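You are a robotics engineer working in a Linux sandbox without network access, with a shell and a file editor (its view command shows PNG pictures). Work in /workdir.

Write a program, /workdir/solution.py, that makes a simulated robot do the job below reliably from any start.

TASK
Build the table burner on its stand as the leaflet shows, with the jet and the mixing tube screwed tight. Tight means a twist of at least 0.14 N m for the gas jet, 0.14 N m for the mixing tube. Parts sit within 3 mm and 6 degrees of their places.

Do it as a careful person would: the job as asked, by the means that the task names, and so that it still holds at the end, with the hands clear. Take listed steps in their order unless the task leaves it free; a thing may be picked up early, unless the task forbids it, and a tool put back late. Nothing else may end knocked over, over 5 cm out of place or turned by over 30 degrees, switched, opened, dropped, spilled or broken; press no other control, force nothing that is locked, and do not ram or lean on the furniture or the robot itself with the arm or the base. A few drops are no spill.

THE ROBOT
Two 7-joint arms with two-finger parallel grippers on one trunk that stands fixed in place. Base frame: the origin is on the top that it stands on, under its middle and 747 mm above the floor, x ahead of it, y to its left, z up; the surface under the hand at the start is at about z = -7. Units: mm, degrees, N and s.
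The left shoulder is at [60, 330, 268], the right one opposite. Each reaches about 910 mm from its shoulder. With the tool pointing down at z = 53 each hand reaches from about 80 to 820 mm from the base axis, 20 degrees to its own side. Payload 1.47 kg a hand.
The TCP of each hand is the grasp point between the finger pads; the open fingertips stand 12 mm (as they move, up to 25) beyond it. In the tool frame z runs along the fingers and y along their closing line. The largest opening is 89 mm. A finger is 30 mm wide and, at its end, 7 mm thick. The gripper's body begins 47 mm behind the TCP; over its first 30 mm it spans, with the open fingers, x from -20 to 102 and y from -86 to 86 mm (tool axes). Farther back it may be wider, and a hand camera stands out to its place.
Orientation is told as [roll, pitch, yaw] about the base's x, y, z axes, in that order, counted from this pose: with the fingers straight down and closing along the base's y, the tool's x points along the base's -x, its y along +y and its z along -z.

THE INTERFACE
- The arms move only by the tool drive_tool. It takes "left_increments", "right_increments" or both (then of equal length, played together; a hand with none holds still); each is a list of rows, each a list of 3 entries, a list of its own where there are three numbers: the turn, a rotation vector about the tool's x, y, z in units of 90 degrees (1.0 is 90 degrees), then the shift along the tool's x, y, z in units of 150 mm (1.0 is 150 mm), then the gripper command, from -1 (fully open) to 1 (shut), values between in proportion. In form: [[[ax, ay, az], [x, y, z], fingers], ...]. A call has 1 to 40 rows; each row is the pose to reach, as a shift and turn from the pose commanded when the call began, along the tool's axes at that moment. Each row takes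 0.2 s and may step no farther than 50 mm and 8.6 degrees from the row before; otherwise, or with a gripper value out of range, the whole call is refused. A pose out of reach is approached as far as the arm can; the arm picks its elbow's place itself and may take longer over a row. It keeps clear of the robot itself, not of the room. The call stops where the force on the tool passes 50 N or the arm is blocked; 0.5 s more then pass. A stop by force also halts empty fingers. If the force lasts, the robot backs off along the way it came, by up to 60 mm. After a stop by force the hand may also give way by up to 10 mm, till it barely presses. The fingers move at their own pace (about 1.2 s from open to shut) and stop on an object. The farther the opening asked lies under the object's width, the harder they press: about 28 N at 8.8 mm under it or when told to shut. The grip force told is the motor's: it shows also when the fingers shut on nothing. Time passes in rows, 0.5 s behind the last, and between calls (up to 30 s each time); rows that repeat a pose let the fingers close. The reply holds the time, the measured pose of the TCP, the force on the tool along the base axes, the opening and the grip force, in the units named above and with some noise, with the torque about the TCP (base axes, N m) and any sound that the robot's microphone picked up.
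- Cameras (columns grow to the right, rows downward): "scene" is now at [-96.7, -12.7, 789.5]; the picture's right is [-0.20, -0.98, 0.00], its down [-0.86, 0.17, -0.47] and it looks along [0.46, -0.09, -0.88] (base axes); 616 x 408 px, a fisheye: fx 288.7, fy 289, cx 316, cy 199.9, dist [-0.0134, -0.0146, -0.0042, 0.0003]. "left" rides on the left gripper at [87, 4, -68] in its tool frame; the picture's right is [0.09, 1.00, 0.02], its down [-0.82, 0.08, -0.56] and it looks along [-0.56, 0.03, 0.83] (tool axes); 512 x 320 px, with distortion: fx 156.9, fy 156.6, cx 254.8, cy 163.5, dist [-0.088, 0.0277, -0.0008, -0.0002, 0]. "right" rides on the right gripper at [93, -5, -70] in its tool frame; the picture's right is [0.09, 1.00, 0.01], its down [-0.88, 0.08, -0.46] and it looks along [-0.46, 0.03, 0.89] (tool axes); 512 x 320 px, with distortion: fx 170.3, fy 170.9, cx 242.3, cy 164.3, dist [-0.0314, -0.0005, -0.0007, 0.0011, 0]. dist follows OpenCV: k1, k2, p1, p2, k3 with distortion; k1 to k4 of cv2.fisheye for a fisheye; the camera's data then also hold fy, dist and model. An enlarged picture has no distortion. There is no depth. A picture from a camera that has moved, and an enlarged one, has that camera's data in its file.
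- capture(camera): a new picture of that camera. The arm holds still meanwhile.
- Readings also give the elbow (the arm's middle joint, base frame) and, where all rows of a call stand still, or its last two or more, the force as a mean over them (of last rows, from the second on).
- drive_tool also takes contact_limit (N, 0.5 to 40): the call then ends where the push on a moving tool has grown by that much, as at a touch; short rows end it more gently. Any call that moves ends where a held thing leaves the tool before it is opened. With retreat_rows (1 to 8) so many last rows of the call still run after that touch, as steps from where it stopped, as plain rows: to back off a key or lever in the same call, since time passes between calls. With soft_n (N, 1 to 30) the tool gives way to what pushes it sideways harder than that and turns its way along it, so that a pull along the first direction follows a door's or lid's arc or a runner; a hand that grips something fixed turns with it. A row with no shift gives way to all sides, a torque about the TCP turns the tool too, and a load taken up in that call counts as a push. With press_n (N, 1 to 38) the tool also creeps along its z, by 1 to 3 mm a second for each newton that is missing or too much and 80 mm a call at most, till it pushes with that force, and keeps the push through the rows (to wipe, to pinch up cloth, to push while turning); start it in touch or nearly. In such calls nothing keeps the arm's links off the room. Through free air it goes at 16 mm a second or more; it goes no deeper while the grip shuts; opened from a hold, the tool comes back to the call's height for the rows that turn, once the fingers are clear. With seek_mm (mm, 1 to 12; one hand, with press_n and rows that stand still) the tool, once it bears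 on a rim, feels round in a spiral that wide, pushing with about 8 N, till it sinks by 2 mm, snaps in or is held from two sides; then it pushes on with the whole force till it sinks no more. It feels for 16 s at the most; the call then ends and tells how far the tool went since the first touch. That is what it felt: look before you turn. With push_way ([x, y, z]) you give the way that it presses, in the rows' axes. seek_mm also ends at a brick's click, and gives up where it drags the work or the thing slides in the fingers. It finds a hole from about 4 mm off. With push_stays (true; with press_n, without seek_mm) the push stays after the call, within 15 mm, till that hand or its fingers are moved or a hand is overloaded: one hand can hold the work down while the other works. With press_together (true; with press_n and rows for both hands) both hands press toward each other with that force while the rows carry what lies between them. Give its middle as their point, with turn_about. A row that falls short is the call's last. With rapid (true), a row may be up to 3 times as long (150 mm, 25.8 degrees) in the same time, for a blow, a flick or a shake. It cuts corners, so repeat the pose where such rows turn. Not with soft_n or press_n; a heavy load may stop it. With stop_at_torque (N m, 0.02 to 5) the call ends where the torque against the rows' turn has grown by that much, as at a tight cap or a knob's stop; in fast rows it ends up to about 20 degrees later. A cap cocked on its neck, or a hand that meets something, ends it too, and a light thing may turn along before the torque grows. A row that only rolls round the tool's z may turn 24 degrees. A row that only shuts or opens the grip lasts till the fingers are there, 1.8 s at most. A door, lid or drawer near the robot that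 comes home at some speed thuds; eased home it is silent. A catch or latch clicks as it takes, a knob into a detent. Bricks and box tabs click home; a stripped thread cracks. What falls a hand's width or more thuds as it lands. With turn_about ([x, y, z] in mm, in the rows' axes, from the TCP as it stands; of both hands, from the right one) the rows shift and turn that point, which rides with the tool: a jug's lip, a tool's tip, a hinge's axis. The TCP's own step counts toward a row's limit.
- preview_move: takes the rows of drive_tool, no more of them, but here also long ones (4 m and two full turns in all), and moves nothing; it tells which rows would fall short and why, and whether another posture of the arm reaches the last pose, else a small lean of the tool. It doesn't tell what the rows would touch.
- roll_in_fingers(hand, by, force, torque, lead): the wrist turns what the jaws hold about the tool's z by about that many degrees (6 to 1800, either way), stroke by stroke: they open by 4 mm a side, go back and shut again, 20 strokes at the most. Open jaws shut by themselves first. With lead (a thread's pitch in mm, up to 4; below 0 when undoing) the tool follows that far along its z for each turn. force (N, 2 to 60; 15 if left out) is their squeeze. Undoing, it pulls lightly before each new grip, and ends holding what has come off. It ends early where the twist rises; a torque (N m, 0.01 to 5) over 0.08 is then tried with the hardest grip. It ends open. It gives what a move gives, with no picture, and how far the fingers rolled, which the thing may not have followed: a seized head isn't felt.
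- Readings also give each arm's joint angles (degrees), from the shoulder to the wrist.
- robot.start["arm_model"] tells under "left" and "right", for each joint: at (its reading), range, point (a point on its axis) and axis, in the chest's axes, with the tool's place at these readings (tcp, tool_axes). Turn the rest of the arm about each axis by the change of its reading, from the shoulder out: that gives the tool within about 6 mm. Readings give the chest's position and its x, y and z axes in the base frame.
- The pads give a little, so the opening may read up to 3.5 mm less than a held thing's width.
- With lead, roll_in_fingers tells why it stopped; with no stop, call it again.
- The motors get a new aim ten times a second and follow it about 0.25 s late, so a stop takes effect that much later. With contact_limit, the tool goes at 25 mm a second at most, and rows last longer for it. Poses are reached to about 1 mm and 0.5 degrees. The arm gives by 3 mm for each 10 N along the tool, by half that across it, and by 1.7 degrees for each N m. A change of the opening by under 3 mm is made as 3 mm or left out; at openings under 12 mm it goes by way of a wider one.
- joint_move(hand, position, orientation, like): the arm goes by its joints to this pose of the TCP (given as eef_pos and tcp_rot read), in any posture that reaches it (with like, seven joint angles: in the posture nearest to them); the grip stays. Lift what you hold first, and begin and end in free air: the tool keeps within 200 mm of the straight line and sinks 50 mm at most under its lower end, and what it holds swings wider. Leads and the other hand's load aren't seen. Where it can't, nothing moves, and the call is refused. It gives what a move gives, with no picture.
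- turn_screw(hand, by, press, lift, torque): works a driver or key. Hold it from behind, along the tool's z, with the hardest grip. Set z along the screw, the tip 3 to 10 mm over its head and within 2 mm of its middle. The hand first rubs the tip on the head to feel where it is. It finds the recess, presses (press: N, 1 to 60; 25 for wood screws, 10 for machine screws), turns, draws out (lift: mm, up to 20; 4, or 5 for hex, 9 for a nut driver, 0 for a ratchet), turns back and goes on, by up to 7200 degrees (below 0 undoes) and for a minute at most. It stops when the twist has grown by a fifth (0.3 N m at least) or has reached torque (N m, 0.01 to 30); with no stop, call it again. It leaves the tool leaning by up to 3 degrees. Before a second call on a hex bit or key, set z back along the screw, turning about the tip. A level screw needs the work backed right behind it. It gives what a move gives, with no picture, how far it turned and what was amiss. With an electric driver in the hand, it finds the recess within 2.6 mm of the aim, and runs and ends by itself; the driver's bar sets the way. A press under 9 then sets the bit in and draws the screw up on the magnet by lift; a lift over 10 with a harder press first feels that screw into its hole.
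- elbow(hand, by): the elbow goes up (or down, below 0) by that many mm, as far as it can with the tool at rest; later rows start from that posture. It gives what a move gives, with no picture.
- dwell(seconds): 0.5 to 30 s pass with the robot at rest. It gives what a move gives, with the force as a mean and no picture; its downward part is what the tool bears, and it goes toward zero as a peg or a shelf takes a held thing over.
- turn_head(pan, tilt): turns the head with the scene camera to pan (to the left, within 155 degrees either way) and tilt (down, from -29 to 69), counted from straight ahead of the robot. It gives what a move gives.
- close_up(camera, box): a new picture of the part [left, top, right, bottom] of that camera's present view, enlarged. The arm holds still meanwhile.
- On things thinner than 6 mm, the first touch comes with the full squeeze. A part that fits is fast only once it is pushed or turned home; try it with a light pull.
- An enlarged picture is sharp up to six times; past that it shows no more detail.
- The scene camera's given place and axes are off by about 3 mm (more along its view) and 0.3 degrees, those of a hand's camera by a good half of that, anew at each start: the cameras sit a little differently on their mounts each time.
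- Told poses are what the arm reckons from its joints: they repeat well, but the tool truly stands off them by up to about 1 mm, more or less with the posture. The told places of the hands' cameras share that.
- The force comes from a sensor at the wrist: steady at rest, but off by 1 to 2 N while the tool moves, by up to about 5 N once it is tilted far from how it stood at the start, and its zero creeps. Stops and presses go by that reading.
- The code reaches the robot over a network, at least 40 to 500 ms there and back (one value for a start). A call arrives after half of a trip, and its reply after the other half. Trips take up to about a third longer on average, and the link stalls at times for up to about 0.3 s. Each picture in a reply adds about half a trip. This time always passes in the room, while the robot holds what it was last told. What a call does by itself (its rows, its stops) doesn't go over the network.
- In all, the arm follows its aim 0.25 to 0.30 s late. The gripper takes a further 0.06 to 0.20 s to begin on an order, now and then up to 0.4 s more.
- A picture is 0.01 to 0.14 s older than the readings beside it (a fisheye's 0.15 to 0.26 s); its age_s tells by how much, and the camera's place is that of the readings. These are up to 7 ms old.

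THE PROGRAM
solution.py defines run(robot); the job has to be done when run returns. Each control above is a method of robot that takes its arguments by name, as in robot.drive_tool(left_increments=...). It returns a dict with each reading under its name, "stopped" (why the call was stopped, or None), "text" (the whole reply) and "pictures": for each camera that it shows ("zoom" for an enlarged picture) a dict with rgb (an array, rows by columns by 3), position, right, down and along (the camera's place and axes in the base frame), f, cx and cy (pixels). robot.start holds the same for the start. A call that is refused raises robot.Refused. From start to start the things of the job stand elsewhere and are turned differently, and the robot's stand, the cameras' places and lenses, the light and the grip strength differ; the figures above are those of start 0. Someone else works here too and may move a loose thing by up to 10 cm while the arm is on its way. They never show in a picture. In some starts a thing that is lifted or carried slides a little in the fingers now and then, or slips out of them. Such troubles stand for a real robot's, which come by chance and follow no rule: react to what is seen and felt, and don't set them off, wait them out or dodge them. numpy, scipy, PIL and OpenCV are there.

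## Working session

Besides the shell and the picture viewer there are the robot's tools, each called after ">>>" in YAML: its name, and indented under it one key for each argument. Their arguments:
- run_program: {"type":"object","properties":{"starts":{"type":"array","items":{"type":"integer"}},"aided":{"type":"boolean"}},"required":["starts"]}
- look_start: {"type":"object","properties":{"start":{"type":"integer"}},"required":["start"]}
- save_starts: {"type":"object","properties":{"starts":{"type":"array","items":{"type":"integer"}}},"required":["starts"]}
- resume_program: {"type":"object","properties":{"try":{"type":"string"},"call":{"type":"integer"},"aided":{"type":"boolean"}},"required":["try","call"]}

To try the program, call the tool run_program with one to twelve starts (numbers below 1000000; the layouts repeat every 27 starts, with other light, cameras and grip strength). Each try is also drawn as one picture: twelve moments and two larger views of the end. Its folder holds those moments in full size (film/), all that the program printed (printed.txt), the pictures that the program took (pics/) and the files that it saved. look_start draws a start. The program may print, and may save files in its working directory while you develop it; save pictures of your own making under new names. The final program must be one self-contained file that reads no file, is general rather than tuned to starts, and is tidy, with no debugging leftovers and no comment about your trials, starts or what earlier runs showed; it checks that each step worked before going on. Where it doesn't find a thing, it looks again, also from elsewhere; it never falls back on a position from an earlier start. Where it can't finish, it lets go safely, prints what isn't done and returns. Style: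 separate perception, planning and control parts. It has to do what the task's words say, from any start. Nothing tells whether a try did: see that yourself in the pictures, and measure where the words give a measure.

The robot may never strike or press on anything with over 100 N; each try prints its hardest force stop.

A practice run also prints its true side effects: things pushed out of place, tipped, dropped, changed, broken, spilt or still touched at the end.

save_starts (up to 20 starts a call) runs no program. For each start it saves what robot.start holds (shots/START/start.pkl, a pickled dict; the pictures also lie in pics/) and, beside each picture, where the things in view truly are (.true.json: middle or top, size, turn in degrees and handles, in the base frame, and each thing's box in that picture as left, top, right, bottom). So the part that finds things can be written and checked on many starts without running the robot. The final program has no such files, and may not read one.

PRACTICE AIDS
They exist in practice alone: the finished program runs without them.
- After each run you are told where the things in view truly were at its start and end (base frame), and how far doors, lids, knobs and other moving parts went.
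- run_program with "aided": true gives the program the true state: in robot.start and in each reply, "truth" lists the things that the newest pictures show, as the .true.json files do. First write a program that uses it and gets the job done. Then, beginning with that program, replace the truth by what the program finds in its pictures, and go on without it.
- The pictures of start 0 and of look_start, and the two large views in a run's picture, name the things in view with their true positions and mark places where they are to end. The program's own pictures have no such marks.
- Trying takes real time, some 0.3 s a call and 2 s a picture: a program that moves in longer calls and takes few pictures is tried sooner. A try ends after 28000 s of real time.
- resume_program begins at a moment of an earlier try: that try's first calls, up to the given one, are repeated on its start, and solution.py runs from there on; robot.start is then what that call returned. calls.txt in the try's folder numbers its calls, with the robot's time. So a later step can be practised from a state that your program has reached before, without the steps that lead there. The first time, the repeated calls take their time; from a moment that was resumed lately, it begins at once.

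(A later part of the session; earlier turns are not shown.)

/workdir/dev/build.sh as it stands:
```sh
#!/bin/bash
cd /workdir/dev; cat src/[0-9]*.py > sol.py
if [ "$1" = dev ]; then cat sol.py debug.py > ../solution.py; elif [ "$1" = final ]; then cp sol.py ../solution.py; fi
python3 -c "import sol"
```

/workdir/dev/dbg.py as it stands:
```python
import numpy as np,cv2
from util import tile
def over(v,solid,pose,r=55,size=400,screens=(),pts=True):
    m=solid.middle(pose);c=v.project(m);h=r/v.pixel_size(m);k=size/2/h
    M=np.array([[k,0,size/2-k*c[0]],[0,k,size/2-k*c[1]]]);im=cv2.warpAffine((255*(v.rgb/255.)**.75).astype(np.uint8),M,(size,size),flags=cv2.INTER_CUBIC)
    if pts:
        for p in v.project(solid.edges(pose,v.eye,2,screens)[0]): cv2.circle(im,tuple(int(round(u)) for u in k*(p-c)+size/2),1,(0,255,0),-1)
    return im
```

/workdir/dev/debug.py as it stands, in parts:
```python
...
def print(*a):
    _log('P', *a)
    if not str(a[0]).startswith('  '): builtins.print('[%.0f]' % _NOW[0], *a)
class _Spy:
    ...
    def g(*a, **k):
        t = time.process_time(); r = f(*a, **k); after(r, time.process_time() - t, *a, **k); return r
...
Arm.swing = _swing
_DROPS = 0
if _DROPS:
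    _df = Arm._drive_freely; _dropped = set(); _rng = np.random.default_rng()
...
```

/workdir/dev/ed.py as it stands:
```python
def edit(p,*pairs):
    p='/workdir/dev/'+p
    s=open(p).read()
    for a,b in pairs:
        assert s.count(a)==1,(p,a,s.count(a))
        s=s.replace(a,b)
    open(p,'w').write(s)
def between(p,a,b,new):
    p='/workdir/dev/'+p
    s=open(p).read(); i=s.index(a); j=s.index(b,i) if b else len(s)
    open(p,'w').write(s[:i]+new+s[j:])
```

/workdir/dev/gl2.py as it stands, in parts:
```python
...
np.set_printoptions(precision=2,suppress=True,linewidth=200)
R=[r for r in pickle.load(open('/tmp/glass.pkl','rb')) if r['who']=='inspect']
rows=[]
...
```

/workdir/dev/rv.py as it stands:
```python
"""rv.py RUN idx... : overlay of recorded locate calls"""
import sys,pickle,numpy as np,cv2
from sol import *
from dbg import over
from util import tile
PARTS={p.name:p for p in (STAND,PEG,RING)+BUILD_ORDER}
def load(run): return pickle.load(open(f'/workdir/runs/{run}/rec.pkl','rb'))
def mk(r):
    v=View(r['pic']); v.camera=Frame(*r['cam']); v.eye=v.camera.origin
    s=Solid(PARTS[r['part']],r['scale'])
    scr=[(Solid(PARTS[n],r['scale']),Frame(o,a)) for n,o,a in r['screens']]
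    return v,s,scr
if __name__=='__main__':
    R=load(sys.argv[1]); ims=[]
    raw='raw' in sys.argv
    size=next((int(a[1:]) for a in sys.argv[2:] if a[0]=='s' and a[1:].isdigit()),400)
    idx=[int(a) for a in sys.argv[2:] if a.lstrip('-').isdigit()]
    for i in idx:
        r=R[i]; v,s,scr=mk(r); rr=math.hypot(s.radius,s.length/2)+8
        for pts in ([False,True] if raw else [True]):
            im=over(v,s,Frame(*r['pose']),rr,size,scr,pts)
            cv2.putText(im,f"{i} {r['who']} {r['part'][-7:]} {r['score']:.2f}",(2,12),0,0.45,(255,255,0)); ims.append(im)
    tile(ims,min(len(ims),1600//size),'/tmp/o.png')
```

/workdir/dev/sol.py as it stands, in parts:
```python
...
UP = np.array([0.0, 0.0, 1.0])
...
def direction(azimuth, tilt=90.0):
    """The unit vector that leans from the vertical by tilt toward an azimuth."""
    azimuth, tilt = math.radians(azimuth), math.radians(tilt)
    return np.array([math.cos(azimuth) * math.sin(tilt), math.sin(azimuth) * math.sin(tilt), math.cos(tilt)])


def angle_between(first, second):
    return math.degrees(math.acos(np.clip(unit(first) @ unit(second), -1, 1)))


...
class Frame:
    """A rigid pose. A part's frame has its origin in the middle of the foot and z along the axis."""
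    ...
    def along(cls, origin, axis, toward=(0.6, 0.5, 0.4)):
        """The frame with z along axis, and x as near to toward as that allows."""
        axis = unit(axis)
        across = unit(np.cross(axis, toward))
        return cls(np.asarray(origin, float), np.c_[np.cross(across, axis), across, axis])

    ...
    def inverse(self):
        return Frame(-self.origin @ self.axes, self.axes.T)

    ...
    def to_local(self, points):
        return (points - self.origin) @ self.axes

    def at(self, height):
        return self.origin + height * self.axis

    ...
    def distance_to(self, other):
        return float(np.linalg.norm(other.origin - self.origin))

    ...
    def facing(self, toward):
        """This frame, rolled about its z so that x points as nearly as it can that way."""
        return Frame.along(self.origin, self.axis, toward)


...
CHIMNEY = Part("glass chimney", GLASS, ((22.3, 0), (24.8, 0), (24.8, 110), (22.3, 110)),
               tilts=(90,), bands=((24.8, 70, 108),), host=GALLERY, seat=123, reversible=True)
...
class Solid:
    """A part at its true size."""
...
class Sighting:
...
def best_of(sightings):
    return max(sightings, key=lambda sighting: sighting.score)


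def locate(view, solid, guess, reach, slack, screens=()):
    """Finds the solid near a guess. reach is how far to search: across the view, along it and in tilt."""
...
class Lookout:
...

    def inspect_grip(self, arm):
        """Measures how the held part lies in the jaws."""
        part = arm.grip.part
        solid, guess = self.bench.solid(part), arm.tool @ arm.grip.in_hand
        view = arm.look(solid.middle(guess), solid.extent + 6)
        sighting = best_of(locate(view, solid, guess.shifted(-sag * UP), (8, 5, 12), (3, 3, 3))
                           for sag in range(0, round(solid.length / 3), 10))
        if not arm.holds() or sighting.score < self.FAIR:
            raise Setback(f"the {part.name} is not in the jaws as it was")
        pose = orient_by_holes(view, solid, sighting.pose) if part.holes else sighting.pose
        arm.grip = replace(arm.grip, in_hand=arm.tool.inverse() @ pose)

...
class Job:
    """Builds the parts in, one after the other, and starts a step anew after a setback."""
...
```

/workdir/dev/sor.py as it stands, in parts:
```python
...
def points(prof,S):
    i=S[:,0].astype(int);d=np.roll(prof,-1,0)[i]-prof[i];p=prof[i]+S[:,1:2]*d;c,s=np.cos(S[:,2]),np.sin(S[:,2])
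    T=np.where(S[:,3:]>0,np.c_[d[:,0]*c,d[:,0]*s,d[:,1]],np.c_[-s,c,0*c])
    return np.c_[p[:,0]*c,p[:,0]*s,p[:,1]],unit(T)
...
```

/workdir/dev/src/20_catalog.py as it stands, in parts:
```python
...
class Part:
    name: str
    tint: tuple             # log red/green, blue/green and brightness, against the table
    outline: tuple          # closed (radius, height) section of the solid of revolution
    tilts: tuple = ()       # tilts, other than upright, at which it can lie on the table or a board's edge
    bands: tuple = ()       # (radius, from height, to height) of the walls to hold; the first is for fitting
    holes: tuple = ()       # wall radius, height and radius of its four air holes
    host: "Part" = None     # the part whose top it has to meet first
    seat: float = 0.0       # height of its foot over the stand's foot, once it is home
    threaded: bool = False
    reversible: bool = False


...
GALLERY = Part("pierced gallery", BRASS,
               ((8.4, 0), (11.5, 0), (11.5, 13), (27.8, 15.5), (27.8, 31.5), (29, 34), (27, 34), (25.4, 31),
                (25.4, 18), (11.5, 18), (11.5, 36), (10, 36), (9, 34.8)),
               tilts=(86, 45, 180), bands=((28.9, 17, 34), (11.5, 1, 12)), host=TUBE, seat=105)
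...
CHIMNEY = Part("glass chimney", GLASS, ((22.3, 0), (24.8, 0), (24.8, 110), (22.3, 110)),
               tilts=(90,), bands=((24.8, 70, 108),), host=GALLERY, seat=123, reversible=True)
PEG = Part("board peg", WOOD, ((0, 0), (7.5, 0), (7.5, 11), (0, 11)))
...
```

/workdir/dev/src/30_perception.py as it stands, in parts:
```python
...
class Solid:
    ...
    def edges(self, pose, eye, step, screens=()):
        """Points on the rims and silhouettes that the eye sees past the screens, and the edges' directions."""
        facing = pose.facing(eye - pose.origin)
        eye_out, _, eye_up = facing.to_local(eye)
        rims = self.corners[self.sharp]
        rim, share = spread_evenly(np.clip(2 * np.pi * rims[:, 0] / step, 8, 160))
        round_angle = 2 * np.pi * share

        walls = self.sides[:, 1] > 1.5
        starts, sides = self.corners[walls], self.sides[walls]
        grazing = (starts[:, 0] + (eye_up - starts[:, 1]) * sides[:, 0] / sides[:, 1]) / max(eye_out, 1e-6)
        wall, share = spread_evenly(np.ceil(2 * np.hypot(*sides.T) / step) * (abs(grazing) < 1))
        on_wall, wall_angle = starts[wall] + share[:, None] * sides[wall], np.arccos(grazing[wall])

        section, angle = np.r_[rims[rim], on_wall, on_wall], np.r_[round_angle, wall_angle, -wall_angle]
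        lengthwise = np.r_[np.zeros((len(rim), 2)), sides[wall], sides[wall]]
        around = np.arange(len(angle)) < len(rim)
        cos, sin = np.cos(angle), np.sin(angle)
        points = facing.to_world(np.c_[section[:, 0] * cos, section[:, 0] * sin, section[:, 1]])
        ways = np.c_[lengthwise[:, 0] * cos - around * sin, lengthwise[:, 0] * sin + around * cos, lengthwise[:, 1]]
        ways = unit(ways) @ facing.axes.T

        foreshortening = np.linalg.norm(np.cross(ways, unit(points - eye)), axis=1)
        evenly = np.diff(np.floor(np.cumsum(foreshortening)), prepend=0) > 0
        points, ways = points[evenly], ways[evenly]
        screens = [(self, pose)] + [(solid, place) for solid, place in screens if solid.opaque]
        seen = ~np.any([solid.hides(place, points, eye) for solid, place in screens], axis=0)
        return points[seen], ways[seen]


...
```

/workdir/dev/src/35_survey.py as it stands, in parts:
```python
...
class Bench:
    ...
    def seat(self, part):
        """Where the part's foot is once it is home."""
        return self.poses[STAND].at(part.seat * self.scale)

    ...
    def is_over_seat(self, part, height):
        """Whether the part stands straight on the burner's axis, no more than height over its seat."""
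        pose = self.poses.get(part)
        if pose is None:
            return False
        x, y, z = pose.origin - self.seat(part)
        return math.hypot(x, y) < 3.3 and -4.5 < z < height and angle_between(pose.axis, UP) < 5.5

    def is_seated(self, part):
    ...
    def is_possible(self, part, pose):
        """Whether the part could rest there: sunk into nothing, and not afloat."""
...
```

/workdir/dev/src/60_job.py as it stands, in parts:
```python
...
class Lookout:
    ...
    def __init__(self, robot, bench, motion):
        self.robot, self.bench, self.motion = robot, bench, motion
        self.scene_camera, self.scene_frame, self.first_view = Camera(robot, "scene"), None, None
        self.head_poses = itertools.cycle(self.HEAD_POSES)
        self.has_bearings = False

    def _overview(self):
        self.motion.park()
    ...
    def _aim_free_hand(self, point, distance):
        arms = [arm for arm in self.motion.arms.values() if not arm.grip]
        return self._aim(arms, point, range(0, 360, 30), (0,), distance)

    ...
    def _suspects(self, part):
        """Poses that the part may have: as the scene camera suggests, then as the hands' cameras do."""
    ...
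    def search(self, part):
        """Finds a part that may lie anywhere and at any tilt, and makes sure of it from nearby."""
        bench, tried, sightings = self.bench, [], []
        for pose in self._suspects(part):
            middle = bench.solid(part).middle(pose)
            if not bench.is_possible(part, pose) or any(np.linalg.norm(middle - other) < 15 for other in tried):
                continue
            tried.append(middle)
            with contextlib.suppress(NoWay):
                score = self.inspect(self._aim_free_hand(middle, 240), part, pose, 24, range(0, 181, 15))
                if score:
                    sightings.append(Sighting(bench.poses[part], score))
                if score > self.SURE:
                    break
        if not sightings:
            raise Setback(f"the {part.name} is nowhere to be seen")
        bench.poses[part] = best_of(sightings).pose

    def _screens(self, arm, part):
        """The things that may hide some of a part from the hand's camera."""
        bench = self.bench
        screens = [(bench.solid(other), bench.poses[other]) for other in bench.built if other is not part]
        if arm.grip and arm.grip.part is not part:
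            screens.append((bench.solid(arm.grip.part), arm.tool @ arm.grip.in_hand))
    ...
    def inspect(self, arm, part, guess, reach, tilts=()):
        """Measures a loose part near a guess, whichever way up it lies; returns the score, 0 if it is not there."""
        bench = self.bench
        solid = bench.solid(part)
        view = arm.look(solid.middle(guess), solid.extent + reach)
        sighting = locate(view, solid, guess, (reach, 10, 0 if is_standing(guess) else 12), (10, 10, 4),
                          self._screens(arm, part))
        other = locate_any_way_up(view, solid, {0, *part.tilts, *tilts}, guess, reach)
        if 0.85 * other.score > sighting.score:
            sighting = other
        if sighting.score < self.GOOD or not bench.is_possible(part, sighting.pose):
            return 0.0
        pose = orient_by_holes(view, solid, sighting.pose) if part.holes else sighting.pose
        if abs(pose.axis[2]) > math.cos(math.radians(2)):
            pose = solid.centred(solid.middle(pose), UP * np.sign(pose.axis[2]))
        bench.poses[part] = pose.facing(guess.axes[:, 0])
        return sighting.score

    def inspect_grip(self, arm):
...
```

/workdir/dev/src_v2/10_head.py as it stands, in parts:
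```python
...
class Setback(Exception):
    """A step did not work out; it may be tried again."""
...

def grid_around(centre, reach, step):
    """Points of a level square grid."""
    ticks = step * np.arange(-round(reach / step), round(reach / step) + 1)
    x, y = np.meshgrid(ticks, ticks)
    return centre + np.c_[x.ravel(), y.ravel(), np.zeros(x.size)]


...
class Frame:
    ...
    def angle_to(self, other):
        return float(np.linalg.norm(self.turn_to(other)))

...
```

```bash
cd /workdir/dev && export OMP_NUM_THREADS=1 OPENBLAS_NUM_THREADS=1 && cat > gl3.py <<'E'
from rv import *
import sol,re
np.set_printoptions(precision=1,suppress=True,linewidth=200)
R=[r for r in pickle.load(open('/tmp/glass.pkl','rb')) if r['who'] in('<genexpr>','inspect_grip') and r['run']>'018']
seen=set(); RR=[]
for r in R:
    key=(r['run'],tuple(r['cam'][0].round(2)))
    if key in seen: continue
    seen.add(key)
    if sum(q['run']==r['run'] for q in RR)<2: RR.append(r)
hides=Solid.hides
def variant(name):
    def h(self,pose,points,eye):
        out=hides(self,pose,points,eye); loc=pose.to_local(points); rad=np.hypot(loc[:,0],loc[:,1])
        inner=rad<self.radius-1
        if name=='B': return out&False
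        if name=='C': return out&~inner
        if name=='D': return out&~(inner&(loc[:,:2]@pose.to_local(eye)[:2]>0))
        return out
    Solid.hides=h
res=collections.defaultdict(list)
for r in RR:
    v,s,scr=mk(r); guess=Frame(*r['guess'])
    tool=min((Frame(t[0],t[1]) for t in r['tools'].values()),key=lambda t:t.distance_to(guess))
    if angle_between(tool.axis,-guess.axis)>6: continue
    line=r['run'][1:].replace('_start','/')+' %3d'%r['i']
    guess=tool@Frame.along((0,0,tool.to_local(guess.origin)[2]),-UP)
    for name in 'ABCD':
        variant(name); sg=locate(v,s,guess,(8,5,12),(3,3,3)); ih=tool.inverse()@sg.pose
        row=np.r_[ih.origin[:2],ih.at(s.length)[0],ih.origin[2]-tool.to_local(guess.origin)[2]]; res[name].append(np.r_[row,sg.score*10])
        line+='  %s %4.1f %4.1f %4.1f %4.1f %.2f'%(name,*row,sg.score)
    print(line)
for k,x in res.items(): print(k,np.mean(x,0),np.std(x,0))
E
python3 gl3.py
```

```text
18/55  78  A -3.0 -1.6 -1.4  0.7 0.59  B -0.3  0.3  0.0 -0.1 0.46  C -0.1  0.2  0.2 -0.5 0.46  D -0.3  0.2 -0.1 -0.0 0.51
18/55  80  A -0.1  0.3  0.1  0.5 0.53  B -0.2  0.3 -0.0  0.7 0.45  C -0.1  0.3  0.2  0.5 0.48  D -0.1  0.2  0.2  0.5 0.52
18/57  75  A -0.2  0.4 -0.4  1.1 0.68  B -0.2  0.4 -0.4  1.0 0.63  C -0.1  0.4 -0.5  1.1 0.65  D -0.1  0.4 -0.5  1.1 0.66
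18/57  77  A -0.2  0.7 -0.1  0.1 0.71  B -0.1  0.7 -0.2  0.1 0.61  C -0.1  0.7 -0.1  0.1 0.67  D -0.1  0.7 -0.1  0.0 0.71
18/59  67  A -1.3 -0.6 -0.2  0.1 0.69  B -0.9 -0.8 -0.1  0.1 0.61  C -0.9 -0.8 -0.1  0.1 0.63  D -0.9 -0.8 -0.1  0.1 0.67
18/59  69  A -0.7 -0.4  0.4 -0.1 0.72  B -0.5 -0.4  0.4 -0.2 0.61  C -0.4 -0.4  0.4 -0.1 0.67  D -0.4 -0.4  0.4 -0.1 0.70
18/65  63  A -2.6 -0.9 -0.1 -1.3 0.67  B -0.6 -0.9 -0.6 -0.5 0.56  C -0.5 -0.9 -0.6 -0.6 0.57  D -0.5 -0.9 -0.9 -0.1 0.60
18/65  65  A -0.6 -0.8 -0.4  0.4 0.66  B -0.3 -0.7  0.3 -0.1 0.56  C -0.3 -0.7  0.2  0.0 0.58  D -0.3 -0.7  0.2  0.0 0.61
19/68  64  A -0.5 -0.1  0.7  3.4 0.74  B -0.3 -0.1  0.7  3.5 0.69  C -0.3 -0.1  0.7  3.5 0.73  D -0.3 -0.1  0.7  3.5 0.73
19/68  66  A -0.5  0.1  0.3 -0.4 0.77  B -0.3  0.1  0.3 -0.4 0.66  C -0.3  0.1  0.3 -0.4 0.71  D -0.3  0.1  0.3 -0.4 0.75
19/70  84  A -2.2 -0.7 -1.0  1.7 0.65  B  0.4  0.4  0.8  0.7 0.58  C  0.3  0.5  0.7  0.7 0.58  D  0.4  0.4  0.7  0.7 0.63
19/71  71  A -1.0 -0.1 -0.6  0.7 0.73  B -0.8 -0.1 -0.5  0.7 0.69  C -0.7 -0.1 -0.6  0.7 0.70  D -0.7 -0.1 -0.6  0.7 0.71
19/71  73  A -0.9  0.2 -0.8 -0.3 0.80  B -0.7  0.2 -0.8 -0.3 0.71  C -0.7  0.2 -0.8 -0.3 0.75  D -0.7  0.2 -0.8 -0.3 0.80
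19/73  86  A -0.8 -0.5 -0.3  0.2 0.73  B -0.8 -0.4 -0.6  0.3 0.71  C -0.8 -0.4 -0.7  0.4 0.74  D -0.6 -0.4 -0.2  0.1 0.71
19/74  68  A  0.4 -0.4  0.3  0.7 0.71  B  0.7 -0.3  0.3  0.7 0.63  C  0.7 -0.3  0.3  0.7 0.65  D  0.7 -0.3  0.4  0.6 0.69
19/74  70  A  0.5 -0.2  0.4 -0.4 0.72  B  0.7 -0.2  0.4 -0.4 0.62  C  0.7 -0.2  0.3 -0.4 0.66  D  0.6 -0.2  0.4 -0.4 0.70
19/75  68  A -0.6 -0.2 -0.1 -0.2 0.72  B -0.5 -0.3  0.1 -0.4 0.67  C -0.5 -0.2 -0.1 -0.2 0.70  D -0.5 -0.2 -0.1 -0.3 0.69
19/75  70  A -0.3 -0.3  0.2  0.5 0.74  B -0.4 -0.2  0.2  0.5 0.64  C -0.3 -0.3  0.2  0.5 0.71  D -0.3 -0.3  0.2  0.5 0.74
19/76  71  A -7.6  0.9  7.1  7.6 0.30  B  6.3 -0.4 -12.6  6.1 0.31  C  6.2 -0.8 -12.3  5.7 0.32  D -7.7  0.8  7.3  7.3 0.29
19/76  72  A  7.5 -0.8 -25.2 -2.4 0.37  B  6.2 -2.0 -14.4  4.8 0.34  C  6.0 -2.1 -13.7  4.8 0.36  D  8.0 -0.4 -25.4 -2.7 0.37
19/77  80  A -1.4  0.4 -1.4  1.2 0.57  B -0.7  0.5 -0.5  0.5 0.54  C -0.4  0.4  0.4 -0.1 0.52  D -0.7  0.6 -0.5  0.5 0.61
19/77  82  A -1.1 -0.1 -0.5  0.1 0.62  B -1.4  0.0 -1.6  1.1 0.52  C -1.0  0.0 -0.6  0.2 0.57  D -1.0  0.0 -0.5  0.2 0.60
19/79  71  A -0.6 -0.1 -0.6  0.8 0.66  B -0.3 -0.1 -0.4  0.6 0.61  C -0.3 -0.1 -0.5  0.7 0.62  D -0.3 -0.1 -0.5  0.7 0.66
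19/79  73  A -0.9  0.3 -0.8 -0.0 0.67  B -0.8  0.3 -0.8  0.0 0.61  C -0.8  0.3 -0.9  0.1 0.65  D -0.7  0.3 -0.7 -0.1 0.69
20/80  85  A -0.1  0.2 -0.5 -0.2 0.59  B -0.0  0.2 -0.4 -0.3 0.54  C -0.0  0.2 -0.2 -0.4 0.55  D -0.0  0.2 -0.5 -0.2 0.60
20/80  90  A -0.4  0.5  0.1 -0.7 0.61  B -0.2  0.5 -0.0 -0.5 0.52  C -0.1  0.6  0.1 -0.7 0.55  D -0.2  0.6  0.2 -0.8 0.58
20/81  79  A -0.7 -0.4 -0.0  1.0 0.70  B -0.7 -0.3  0.1  0.9 0.65  C -0.7 -0.3 -0.1  1.0 0.69  D -0.6 -0.3 -0.1  1.0 0.69
20/81  84  A -0.9 -0.4 -0.2 -0.3 0.65  B -0.8 -0.4 -0.2 -0.2 0.59  C -0.8 -0.4 -0.3 -0.1 0.64  D -0.8 -0.4 -0.2 -0.3 0.67
20/82  80  A -0.2  0.4 -0.0  0.2 0.71  B  0.0  0.3  0.0  0.1 0.62  C  0.1  0.4  0.0  0.2 0.62  D  0.0  0.4 -0.0  0.2 0.68
20/82  85  A -0.0 -0.1 -0.1  0.4 0.71  B  0.1 -0.2 -0.0  0.4 0.61  C  0.1 -0.1 -0.1  0.4 0.65  D  0.1 -0.1 -0.1  0.4 0.69
20/83  73  A -0.9 -0.1  0.0  0.2 0.71  B -0.8 -0.0 -0.5  0.5 0.71  C -0.8 -0.0 -0.7  0.7 0.72  D -0.6 -0.1 -0.0  0.2 0.72
20/83  78  A -1.0 -0.0 -0.2  0.0 0.71  B -0.7 -0.0 -0.3  0.1 0.64  C -0.7 -0.0 -0.4  0.1 0.70  D -0.7 -0.0 -0.3  0.1 0.73
20/84  76  A -0.6  0.8 -1.6  1.4 0.75  B -0.4  0.8 -1.5  1.4 0.66  C -0.4  0.8 -1.6  1.4 0.70  D -0.4  0.8 -1.6  1.4 0.72
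20/84  81  A -0.6  0.8 -1.6 -0.6 0.72  B -0.4  0.8 -1.6 -0.6 0.62  C -0.4  0.8 -1.7 -0.5 0.67  D -0.3  0.8 -1.5 -0.6 0.73
20/85  88  A -2.5  0.4 -0.0  0.2 0.65  B -0.4  0.2  0.1  0.3 0.62  C -2.1  0.5  0.1  0.1 0.56  D -0.4  0.2  0.0  0.3 0.69
20/85  93  A -0.7 -0.4 -0.2 -0.2 0.68  B -0.5 -0.3 -0.3 -0.1 0.59  C -0.5 -0.4 -0.1 -0.3 0.64  D -0.5 -0.3 -0.2 -0.2 0.65
20/86  90  A -2.0  0.1 -1.7  7.2 0.66  B -1.7  0.1 -1.5  7.0 0.55  C -1.7  0.2 -1.4  6.9 0.56  D -1.7  0.1 -1.5  7.0 0.63
20/86  95  A -2.3  0.2 -2.1  0.3 0.68  B -1.9  0.0 -2.9  0.1 0.56  C -2.1  0.1 -2.2  0.4 0.62  D -2.2  0.1 -2.1  0.3 0.66
20/88  81  A -0.1  0.2 -0.9 -0.4 0.61  B  0.0  0.2 -0.9 -0.4 0.55  C  0.1  0.2 -1.0 -0.4 0.55  D  0.1  0.2 -1.0 -0.3 0.61
20/88  86  A  0.2 -0.5 -1.1 -0.1 0.64  B  0.3 -0.4 -1.1 -0.2 0.54  C  0.3 -0.4 -1.1 -0.2 0.58  D  0.3 -0.4 -1.1 -0.1 0.61
20/89  76  A -2.7 -1.0 -0.3  1.0 0.61  B -0.1 -0.1  0.1  0.7 0.55  C -2.5 -1.1 -0.4  0.9 0.55  D  0.1  0.3  0.2  0.7 0.64
20/89  81  A -0.4  0.3  0.3 -1.1 0.71  B  2.4  0.7  1.7 -2.0 0.59  C  2.5  0.6  1.8 -2.0 0.61  D -0.3  0.6  0.1 -1.0 0.65
20/90 101  A -2.3 -1.6 -1.0  0.5 0.65  B  0.6 -0.4 -0.2  0.2 0.64  C  0.6 -0.4 -0.2  0.2 0.67  D  0.6 -0.4 -0.2  0.2 0.67
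20/90 106  A  0.3 -0.3 -0.4  0.3 0.68  B  0.4 -0.4 -0.5  0.4 0.57  C  0.4 -0.3 -0.5  0.3 0.62  D  0.4 -0.4 -0.5  0.4 0.66
21/100  85  A -1.0  0.2 -0.0  2.7 0.76  B -0.8  0.2  0.0  2.7 0.70  C -0.8  0.2 -0.0  2.7 0.73  D -0.8  0.2 -0.0  2.7 0.75
21/101  73  A -0.3 -0.3 -0.4  0.5 0.80  B  0.0 -0.3 -0.3  0.4 0.73  C  0.1 -0.3 -0.4  0.5 0.76  D  0.0 -0.3 -0.4  0.5 0.77
21/101  78  A  0.0 -0.7 -0.4  0.1 0.79  B  0.3 -0.7 -0.3  0.1 0.69  C  0.3 -0.7 -0.3  0.1 0.73  D  0.3 -0.7 -0.3  0.1 0.76
21/103  90  A -4.7 -0.3 -1.6  0.3 0.63  B -1.3  0.8 -0.4 -0.4 0.53  C -4.4 -0.4 -1.6  0.2 0.56  D -1.3  0.9 -0.5 -0.4 0.59
21/103  95  A -0.0  0.9 -0.1 -0.4 0.63  B  1.0  0.7 -0.1 -0.5 0.52  C  0.8  0.8 -0.1 -0.5 0.55  D  0.7  1.0  0.0 -0.5 0.57
21/92  77  A -0.6  0.8 -0.5  0.0 0.67  B -0.3  0.7 -0.3 -0.1 0.66  C -0.2  0.7 -0.4 -0.1 0.67  D -0.2  0.7 -0.4 -0.1 0.66
21/92  82  A -0.2  0.5 -0.5 -0.3 0.67  B  0.1  0.5 -0.4 -0.3 0.60  C  0.1  0.5 -0.5 -0.3 0.65  D  0.0  0.5 -0.4 -0.3 0.68
21/93  77  A -3.0  1.6 -1.3  0.2 0.60  B -0.6 -0.2 -0.7 -0.1 0.57  C -3.0  1.5 -1.2  0.1 0.54  D -0.6 -0.3 -0.7 -0.1 0.64
21/93  82  A -0.8  0.1 -0.7 -1.2 0.66  B -0.7  0.1 -0.8 -1.1 0.60  C -0.6  0.1 -0.7 -1.2 0.63  D -0.6  0.0 -0.7 -1.2 0.66
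21/94 109  A -0.8  0.5 -1.1  0.4 0.73  B -0.7  0.5 -1.0  0.4 0.67  C -0.6  0.5 -1.0  0.4 0.70  D -0.6  0.5 -1.0  0.4 0.72
21/94 114  A -0.6  0.4 -0.9 -0.2 0.77  B -0.3  0.4 -0.9 -0.2 0.67  C -0.3  0.4 -0.9 -0.2 0.73  D -0.3  0.4 -0.9 -0.2 0.77
21/95  76  A -1.1 -0.4 -1.4  0.2 0.68  B -0.9 -0.4 -1.1 -0.0 0.61  C -0.7 -0.4 -0.6 -0.4 0.61  D -0.9 -0.4 -1.4  0.3 0.64
21/95  81  A -0.8 -0.2 -0.7 -0.6 0.73  B -0.6 -0.3 -0.9 -0.4 0.61  C -0.6 -0.3 -0.9 -0.5 0.64  D -0.6 -0.2 -0.8 -0.6 0.69
21/96  77  A -0.4  0.5 -0.1 -0.4 0.72  B -0.2  0.6 -0.1 -0.3 0.64  C -0.2  0.6 -0.2 -0.3 0.64  D -0.2  0.5 -0.2 -0.3 0.67
21/96  82  A  0.0 -0.1  0.3 -0.3 0.73  B  0.2 -0.2  0.3 -0.3 0.63  C  0.2 -0.1  0.2 -0.3 0.66  D  0.2 -0.1  0.3 -0.3 0.69
21/98  75  A  5.5 -0.5 -21.6 -0.3 0.36  B  4.8 -1.4 -5.3  9.8 0.33  C  6.6 -0.6 -22.0 -0.5 0.33  D  5.9 -0.6 -21.6 -0.4 0.33
21/98  80  A  0.1 -0.0  0.9  0.0 0.75  B  0.3 -0.2  0.8  0.1 0.64  C  0.3 -0.1  0.9  0.0 0.66  D  0.2 -0.1  0.9 -0.0 0.71
21/99  83  A -0.4  0.3 -1.2  0.5 0.72  B -0.3  0.2 -1.1  0.4 0.66  C -0.3  0.2 -1.2  0.5 0.69  D -0.2  0.3 -1.2  0.5 0.70
21/99  88  A -0.3  0.2 -1.1 -0.2 0.72  B -0.1  0.2 -1.1 -0.2 0.61  C -0.1  0.2 -1.1 -0.2 0.67  D -0.2  0.2 -1.1 -0.2 0.70
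A [-0.7 -0.  -1.1  0.4  6.7] [1.8 0.6 4.2 1.5 0.9]
B [-0.  -0.  -0.8  0.6  6. ] [1.4 0.5 2.5 1.9 0.8]
C [-0.1 -0.  -1.1  0.4  6.2] [1.7 0.6 3.5 1.4 0.9]
D [-0.2  0.  -1.   0.3  6.6] [1.7 0.4 4.2 1.5 0.9]
```

```bash
cd /workdir/dev && python3 - <<'E'
import glob,re,numpy as np,collections
np.set_printoptions(precision=2,suppress=True,linewidth=200)
D=collections.defaultdict(list)
for f in glob.glob('../runs/02[01]*/log.txt')+glob.glob('../runs/019*/log.txt'):
    for m in re.finditer(r'inspect_seat (.*) score (\S+) foot .* d \[(.*?)\].*tilt (\S+)',open(f).read()):
        d=np.array(m[3].split(),float)
        if float(m[2])>.4: D[m[1]].append((np.hypot(*d[:2]),float(m[4]),float(m[2])))
for k,v in D.items(): v=np.array(v); print(k,len(v),'off',np.sort(v[:,0])[-6:],'tilt',np.sort(v[:,1])[-4:],'score',np.sort(v[:,2])[:5])
E
python3 - <<'E'
import sys; sys.path.insert(0,'/workdir/dev')
import os; os.chdir('/workdir/dev')
from ed import *
edit('src/30_perception.py',
('''        screens = [(self, pose)] + [(solid, place) for solid, place in screens if solid.opaque]
        seen = ~np.any([solid.hides(place, points, eye) for solid, place in screens], axis=0)
        return points[seen], ways[seen]
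''','''        hidden = self.hides(pose, points, eye) & (self.opaque | (facing.to_local(points)[:, 0] < 0))
        for solid, place in screens:
            hidden |= solid.opaque & solid.hides(place, points, eye)
        return points[~hidden], ways[~hidden]
'''))
E
cat t3.py | head -50
```

```text
gas jet 123 off [2.04 2.14 2.45 2.59 2.65 3.15] tilt [2.4 3.1 3.8 4.7] score [0.54 0.56 0.57 0.58 0.59]
mixing tube 112 off [1.17 1.4  1.45 2.66 2.78 2.98] tilt [0.6 0.6 0.6 0.6] score [0.72 0.72 0.74 0.75 0.76]
air shutter 39 off [1.57 1.59 1.66 1.72 1.76 1.81] tilt [2.7 3.  3.1 6.7] score [0.56 0.81 0.82 0.82 0.82]
pierced gallery 44 off [0.99 1.04 1.06 1.14 1.26 2.91] tilt [4.4 4.4 4.5 4.5] score [0.52 0.53 0.54 0.54 0.54]
clay burner head 42 off [2.47 2.51 2.57 2.58 2.67 2.78] tilt [0.8 1.  1.3 3.6] score [0.41 0.74 0.76 0.78 0.78]
tall mantle 54 off [1.93 1.97 2.02 2.28 2.76 6.24] tilt [0.9 0.9 1.  4.2] score [0.71 0.71 0.71 0.71 0.71]
glass chimney 33 off [1.62 1.62 1.8  2.08 2.18 3.82] tilt [0.7 0.8 0.9 1. ] score [0.58 0.59 0.62 0.62 0.62]
from sol import *
from sv import surveys
import time,pickle
np.set_printoptions(precision=2,suppress=True,linewidth=200)
GT=pickle.load(open('gt.pkl','rb'))
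res={}
import sys
for n,s in itertools.islice(surveys(),int(sys.argv[1]),None,2):
    v=View(stitch(s['z4']));T={t['name']:t for t in s['truth']}
    b=Bench();b.scale=T['burner stand']['size'][0]/124;b.table=T['burner stand']['foot_top_z'][0]
    S=Survey(v,b);b.leaflet=S.leaflet();b.boards=S.boards()
    off=(GT[n,STAND.name][0]-T['burner stand']['centre'])[:2]
    L=T['table burner leaflet'];l=b.leaflet
    bs=[t for t in s['truth'] if 'board' in t['name']]
    if 0: print(n,'leaf',None if l is None else (np.round(l.frame.origin[:2]-off-L['centre'][:2]),round(l.width-L['size'][0]),round(math.degrees(math.atan2(l.frame.axes[1,0],l.frame.axes[0,0]))-L['yaw']-90)),
      'boards',[min((round(np.linalg.norm(x.frame.origin[:2]-off-t['centre'][:2])),round((math.degrees(math.atan2(x.frame.axes[1,0],x.frame.axes[0,0]))-t['yaw']+45)%90-45)) for t in bs) for x in b.boards])
    assert len(b.boards)==2
    for part in (STAND,GALLERY,TUBE,RING,SHUTTER,MANTLE,HEAD,JET,PEG,CHIMNEY):
        so=b.solid(part);t0=time.time()
        f=S.sightings(part,[0]);t1=time.time()
        if part.name in T and part is not STAND: f+=S.sightings(part,part.tilts)
        f.sort(key=lambda x:-x.score);t2=time.time()
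        if part.name in T:
            o,a=GT[n,part.name];good=lambda x:np.linalg.norm(x.pose.at(so.length/2)-o-a*so.length/2)<16 and (angle_between(a,x.pose.axis)<20 or part is CHIMNEY and angle_between(a,x.pose.axis)>160)
            b.poses[part]=Frame.along(o,a)
        else:
            good=lambda x:x.pose.distance_to(f[0].pose)<8
            b.poses[part]=f[0].pose
        S.account_for(part,b.poses[part])
        bad=[x for x in f if not good(x)]
        res.setdefault(part.name,[]).append([n,max([x.score for x in f if good(x)]+[0]),bad[0].score if bad else 0,t1-t0,t2-t1])
        if bad and bad[0].score>res[part.name][-1][1]-0.03 and part is not PEG: print('   ',part.name,np.array(res[part.name][-1]),bad[0].pose.origin,bad[0].pose.axis,'gt',b.poses[part].origin,b.poses[part].axis)
for k,r in res.items():
    r=np.array(r);print(k,r[:,3:].mean(0));print('  true ',r[:,1]);print('  false',r[:,2])
```

```bash
cd /workdir/dev && python3 - <<'E'
import glob,re,numpy as np,collections
for f in sorted(glob.glob('../runs/02[01]*/log.txt')+glob.glob('../runs/019*/log.txt')):
    for m in re.finditer(r'(LOC\d+) inspect_seat (.*) score (\S+) foot .* d \[(.*?)\].*tilt (\S+)',open(f).read()):
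        d=np.array(m[4].split(),float)
        if float(m[3])>.4 and (np.hypot(*d[:2])>2.1 or float(m[5])>3) and '103' not in f: print(f[8:20],m[1],m[2],m[3],d,m[5])
E
```

```text
019_start69/ LOC46 air shutter 0.84 [ 1.32 -0.11  1.74] 3.1
019_start74/ LOC13 gas jet 0.54 [ 2.54 -1.87 -6.67] 2.4
019_start74/ LOC58 clay burner head 0.84 [ 0.36 -2.11  0.53] 0.2
019_start76/ LOC16 gas jet 0.86 [-2.64  0.27  3.76] 0.2
019_start76/ LOC17 gas jet 0.89 [-2.57  0.33  3.99] 0.2
019_start76/ LOC18 gas jet 0.83 [-2.3   0.85  1.32] 0.4
019_start76/ LOC33 mixing tube 0.78 [-2.54  0.79  3.67] 0.2
019_start76/ LOC34 mixing tube 0.79 [-2.68  0.75  3.84] 0.3
019_start76/ LOC35 mixing tube 0.77 [-2.98  0.03 -0.29] 0.1
019_start76/ LOC51 pierced gallery 0.81 [-2.88 -0.43 -0.52] 0.3
019_start76/ LOC59 clay burner head 0.80 [-2.5  -0.63  0.15] 0.2
019_start76/ LOC67 tall mantle 0.82 [-2.62 -0.88 -0.67] 0.1
019_start76/ LOC83 glass chimney 0.62 [-3.68 -1.04 -3.59] 0.4
019_start79/ LOC13 gas jet 0.59 [-3.000e-01  1.000e-02 -1.181e+01] 3.8
020_start80/ LOC13 gas jet 0.57 [  0.74   1.   -10.49] 3.1
020_start81/ LOC13 gas jet 0.58 [  1.11   1.83 -10.03] 4.7
020_start81/ LOC67 clay burner head 0.82 [-2.08 -1.28  2.56] 0.2
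020_start82/ LOC40 air shutter 0.56 [  0.19   0.83 -10.9 ] 6.7
020_start83/ LOC61 clay burner head 0.79 [-0.64  2.49  2.39] 0.4
020_start86/ LOC73 clay burner head 0.79 [0.44 2.41 2.51] 0.2
020_start87/ LOC67 clay burner head 0.84 [0.6  2.08 2.15] 0.3
020_start88/ LOC77 tall mantle 0.71 [ 2.16 -0.72  0.21] 0.7
020_start89/ LOC64 clay burner head 0.85 [-1.    2.48  1.88] 0.1
020_start91/ LOC63 clay burner head 0.82 [-1.65 -1.8   2.  ] 0.1
021_start101 LOC61 clay burner head 0.84 [-0.37 -2.48  2.44] 0.3
021_start105 LOC67 clay burner head 0.85 [ 2.04 -0.5   2.5 ] 0.4
021_start92/ LOC62 clay burner head 0.80 [-1.17 -2.18  1.99] 0.3
021_start93/ LOC61 clay burner head 0.78 [-2.14 -1.77  2.53] 0.4
021_start94/ LOC96 clay burner head 0.78 [1.12 2.17 2.66] 0.1
021_start98/ LOC62 clay burner head 0.76 [1.09 2.19 2.21] 0.7
021_start98/ LOC85 glass chimney 0.67 [ 2.12  0.5  -0.8 ] 0.9
```

```bash
cd /workdir/dev && python3 - <<'E'
from ed import *
edit('src/20_catalog.py',
('''    threaded: bool = False
''','''    lean: float = 5.5       # how far it may lean there
    threaded: bool = False
'''),
('''host=GALLERY, seat=123, reversible=True)''','''host=GALLERY, seat=123, lean=2.2, reversible=True)'''))
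edit('src/35_survey.py',
('''        x, y, z = pose.origin - self.seat(part)
        return math.hypot(x, y) < 3.3 and -4.5 < z < height and angle_between(pose.axis, UP) < 5.5
''','''        (x, y, z), lean = pose.origin - self.seat(part), angle_between(pose.axis, UP)
        return math.hypot(x, y) < 4.5 + lean / 2 and -4.5 < z < height and lean < part.lean
'''))
edit('src/60_job.py',
('''        self.has_bearings = False

''','''        self.has_bearings, self.finds = False, collections.defaultdict(list)

'''),
('''        """Finds a part that may lie anywhere and at any tilt, and makes sure of it from nearby."""
        bench, tried, sightings = self.bench, [], []
        for pose in self._suspects(part):
            middle = bench.solid(part).middle(pose)
            if not bench.is_possible(part, pose) or any(np.linalg.norm(middle - other) < 15 for other in tried):
                continue
            tried.append(middle)
            with contextlib.suppress(NoWay):
                score = self.inspect(self._aim_free_hand(middle, 240), part, pose, 24, range(0, 181, 15))
                if score:
                    sightings.append(Sighting(bench.poses[part], score))
                if score > self.SURE:
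                    break
        if not sightings:
            raise Setback(f"the {part.name} is nowhere to be seen")
        bench.poses[part] = best_of(sightings).pose
''','''        """Finds a part that may lie anywhere and at any tilt, and makes sure of it from nearby.

        A place counts less for each earlier search that ended there.
        """
        bench, solid, tried, sightings = self.bench, self.bench.solid(part), [], []
        for pose in self._suspects(part):
            if not bench.is_possible(part, pose) or count_near(solid.middle(pose), tried):
                continue
            tried.append(solid.middle(pose))
            with contextlib.suppress(NoWay):
                arm = self._aim_free_hand(tried[-1], 210 + 1.5 * solid.extent)
                score = self.inspect(arm, part, pose, 24, range(0, 181, 15))
                if score:
                    score -= 0.1 * count_near(bench.middle(part), self.finds[part])
                    sightings.append(Sighting(bench.poses[part], score))
                if score > self.SURE:
                    break
        if not sightings:
            raise Setback(f"the {part.name} is nowhere to be seen")
        bench.poses[part] = best_of(sightings).pose
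        self.finds[part].append(bench.middle(part))
'''),
('''        """Measures a loose part near a guess, whichever way up it lies; returns the score, 0 if it is not there."""
''','''        """Measures a loose part near a guess, whichever way up it lies.

        Returns a score, with a bonus for bearing out the guess; 0 if the part is not there.
        """
'''),
('''        if sighting.score < self.GOOD or not bench.is_possible(part, sighting.pose):
            return 0.0
''','''        score = sighting.score + 0.12 * (guess.distance_to(sighting.pose) < 6 and guess.angle_to(sighting.pose) < 4)
        if score < self.GOOD or not bench.is_possible(part, sighting.pose):
            return 0.0
'''),
('''        bench.poses[part] = pose.facing(guess.axes[:, 0])
        return sighting.score
''','''        bench.poses[part] = pose.facing(guess.axes[:, 0])
        return score
'''))
edit('src/10_head.py',
('''def grid_around(''','''def count_near(point, others):
    return sum(np.linalg.norm(point - other) < 15 for other in others)


def grid_around('''))
E
python3 - <<'E'
import glob,re,numpy as np
# how many inspect results would be newly accepted by the bonus?
for f in sorted(glob.glob('/workdir/runs/0[12]*/log.txt')):
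    if f.split('/')[3]<'014': continue
    for m in re.finditer(r'(LOC\d+) inspect (.*) score (\S+) foot (.*) d \[(.*?)\].*dang (\S+)',open(f).read()):
        d=np.array(m[5].split(),float)
        if .4<float(m[3])<.6 and np.linalg.norm(d)<6 and float(m[6])<4: print(f[14:26],m[1],m[2],m[3],m[4],d,m[6])
E
```

```text
014_start2/l LOC99 glass chimney 0.58 [ 397.86 -352.31    2.33] [ 1.57  1.36 -0.01] 0.2
014_start2/l LOC105 glass chimney 0.49 [277.14  -5.48 118.09] [ 0.01 -0.04 -4.  ] 0.1
014_start2/l LOC106 glass chimney 0.49 [275.85  -5.   118.72] [-0.59  0.49  0.62] 0.7
014_start2/l LOC111 glass chimney 0.50 [278.16  -5.27 117.75] [ 1.34  0.42 -4.34] 0.1
014_start2/l LOC112 glass chimney 0.50 [278.3   -5.27 118.37] [-0.08  0.15  0.61] 0.3
017_start0/l LOC61 glass chimney 0.59 [ 342.62 -182.05    3.46] [-2.18 -0.33  3.43] 0.6
018_start55/ LOC76 glass chimney 0.51 [ 407.03 -291.87    5.72] [-0.3   0.1  -1.93] 0.3
018_start55/ LOC77 glass chimney 0.54 [ 407.23 -291.93    6.25] [ 0.39 -0.15  0.54] 0.2
018_start65/ LOC60 glass chimney 0.58 [346.36 -89.61   2.14] [-1.58 -0.02  2.38] 0.3
018_start65/ LOC61 glass chimney 0.58 [346.37 -89.62   2.03] [-0.02 -0.03 -0.12] 0.3
018_start65/ LOC62 glass chimney 0.58 [346.35 -89.65   2.  ] [-0.1  -0.11 -0.02] 0.4
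019_start69/ LOC69 glass chimney 0.44 [ 385.25 -260.02   -7.47] [-0.05  1.06 -1.39] 0.4
019_start69/ LOC70 glass chimney 0.47 [ 385.43 -259.88   -7.47] [ 0.17  0.14 -0.01] 0.1
019_start69/ LOC74 glass chimney 0.41 [360.3  -62.01  20.13] [-1.03  0.14  2.73] 0.4
019_start69/ LOC87 glass chimney 0.41 [ 294.26 -148.75   20.65] [-0.46  0.17  3.48] 0.1
019_start69/ LOC100 glass chimney 0.42 [360.96 -61.83  20.27] [-0.57  0.35  3.36] 0.1
019_start69/ LOC124 glass chimney 0.41 [360.85 -62.01  20.41] [-0.67  0.19  3.46] 0.1
019_start70/ LOC78 glass chimney 0.49 [ 177.97 -195.58   16.88] [-2.54 -3.25  0.21] 0.2
019_start70/ LOC79 glass chimney 0.50 [ 178.07 -195.38   18.23] [0.14 0.24 0.57] 0.9
019_start70/ LOC80 glass chimney 0.47 [ 177.54 -195.11   17.47] [-0.57  0.22 -0.73] 0.1
019_start70/ LOC82 glass chimney 0.57 [373.98  59.37  -5.8 ] [-0.85 -0.59  0.1 ] 0.2
019_start73/ LOC80 glass chimney 0.51 [ 365.88 -112.02   20.74] [-2.03 -0.56  2.47] 1.1
019_start73/ LOC81 glass chimney 0.51 [ 366.01 -111.72   20.53] [ 0.12  0.31 -0.13] 0.1
019_start73/ LOC82 glass chimney 0.51 [ 366.27 -111.91   20.74] [ 0.21 -0.17 -0.07] 0.3
019_start76/ LOC68 glass chimney 0.57 [ 299.37 -217.47    8.12] [-0.4  -3.1   0.08] 0.6
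019_start76/ LOC69 glass chimney 0.57 [ 299.33 -217.44    8.09] [-0.05  0.01 -0.03] 0.2
019_start76/ LOC70 glass chimney 0.59 [ 299.51 -217.49    8.08] [ 0.11 -0.09 -0.  ] 0.2
019_start76/ LOC76 glass chimney 0.50 [354.9  104.94  -2.43] [-0.43 -0.42  2.69] 0.2
019_start76/ LOC77 glass chimney 0.55 [354.84 104.74  -4.05] [-0.3  -0.61 -1.63] 0.4
019_start76/ LOC78 glass chimney 0.54 [354.82 105.05  -3.13] [-0.12  0.2   0.92] 0.6
019_start77/ LOC78 glass chimney 0.59 [ 389.49 -293.58    3.83] [-0.98  0.32 -0.73] 0.2
019_start77/ LOC79 glass chimney 0.59 [ 389.74 -293.33    3.65] [ 0.18  0.12 -0.18] 0.2
019_start78/ LOC64 glass chimney 0.54 [ 285.64 -344.74    4.26] [-1.84 -0.61 -0.55] 0.4
020_start87/ LOC103 glass chimney 0.56 [ 592.06 -338.77   23.28] [-0.29 -0.39  1.28] 0.5
020_start87/ LOC104 glass chimney 0.58 [ 592.09 -339.13   24.39] [ 0.02 -0.13 -0.27] 1.4
020_start91/ LOC80 glass chimney 0.59 [ 590.13 -297.24   22.63] [-0.76 -2.16  1.4 ] 1.4
020_start91/ LOC81 glass chimney 0.56 [ 590.84 -298.75   21.4 ] [ 0.68 -0.66 -1.2 ] 0.8
021_start97/ LOC73 glass chimney 0.46 [ 178.25 -193.27   14.45] [-1.73  0.88 -1.01] 0.7
021_start97/ LOC77 glass chimney 0.50 [ 178.28 -194.74   11.97] [-1.82 -0.73 -3.96] 1.3
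021_start97/ LOC95 glass chimney 0.52 [ 178.48 -194.92   13.29] [-1.59 -0.89 -2.75] 1.5
021_start97/ LOC109 glass chimney 0.45 [ 178.93 -194.38   17.98] [0.65 0.77 4.08] 0.7
021_start97/ LOC113 glass chimney 0.51 [ 178.32 -194.77   12.47] [-0.15  0.18 -0.64] 0.2
021_start97/ LOC133 glass chimney 0.50 [  98.65 -128.04   10.82] [-1.78 -0.86 -3.47] 1.4
021_start97/ LOC147 glass chimney 0.52 [  99.   -127.72   12.34] [-1.33 -0.65 -2.26] 1.5
021_start97/ LOC156 glass chimney 0.50 [ 178.43 -194.78   11.85] [-1.85 -0.73 -3.45] 1.1
021_start97/ LOC173 glass chimney 0.51 [  98.57 -127.79   10.81] [-1.91 -0.64 -3.35] 1.6
021_start97/ LOC182 glass chimney 0.50 [ 178.18 -194.49   12.22] [-1.88 -0.46 -3.54] 1.2
```

```bash
cd /workdir/dev && python3 - <<'E'
from ed import *
edit('debug.py',('''_DROPS = 0
''','''_BADAIM = 0.6
if _BADAIM:
    _lw = Job._lower; _bad = set()
    def _lower(self, arm, aim):
        if arm.grip.part is CHIMNEY and not _bad:
            _bad.add(1); g = np.random.default_rng()
            if g.random() < _BADAIM:
                aim = 3.5 * direction(g.uniform(0, 360))[:2]; print('TEST bad aim', aim)
                if not _lw(self, arm, aim) and g.random() < 0.5: raise Setback('TEST does not go in')
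                else: return arm.tool.origin[2] < self.bench.seat(CHIMNEY)[2] + arm.grip.in_hand.origin[2] + 5
        return _lw(self, arm, aim)
    Job._lower = _lower
_DROPS = 0.2
'''))
E
./build.sh dev
```

```text
(no output)
```

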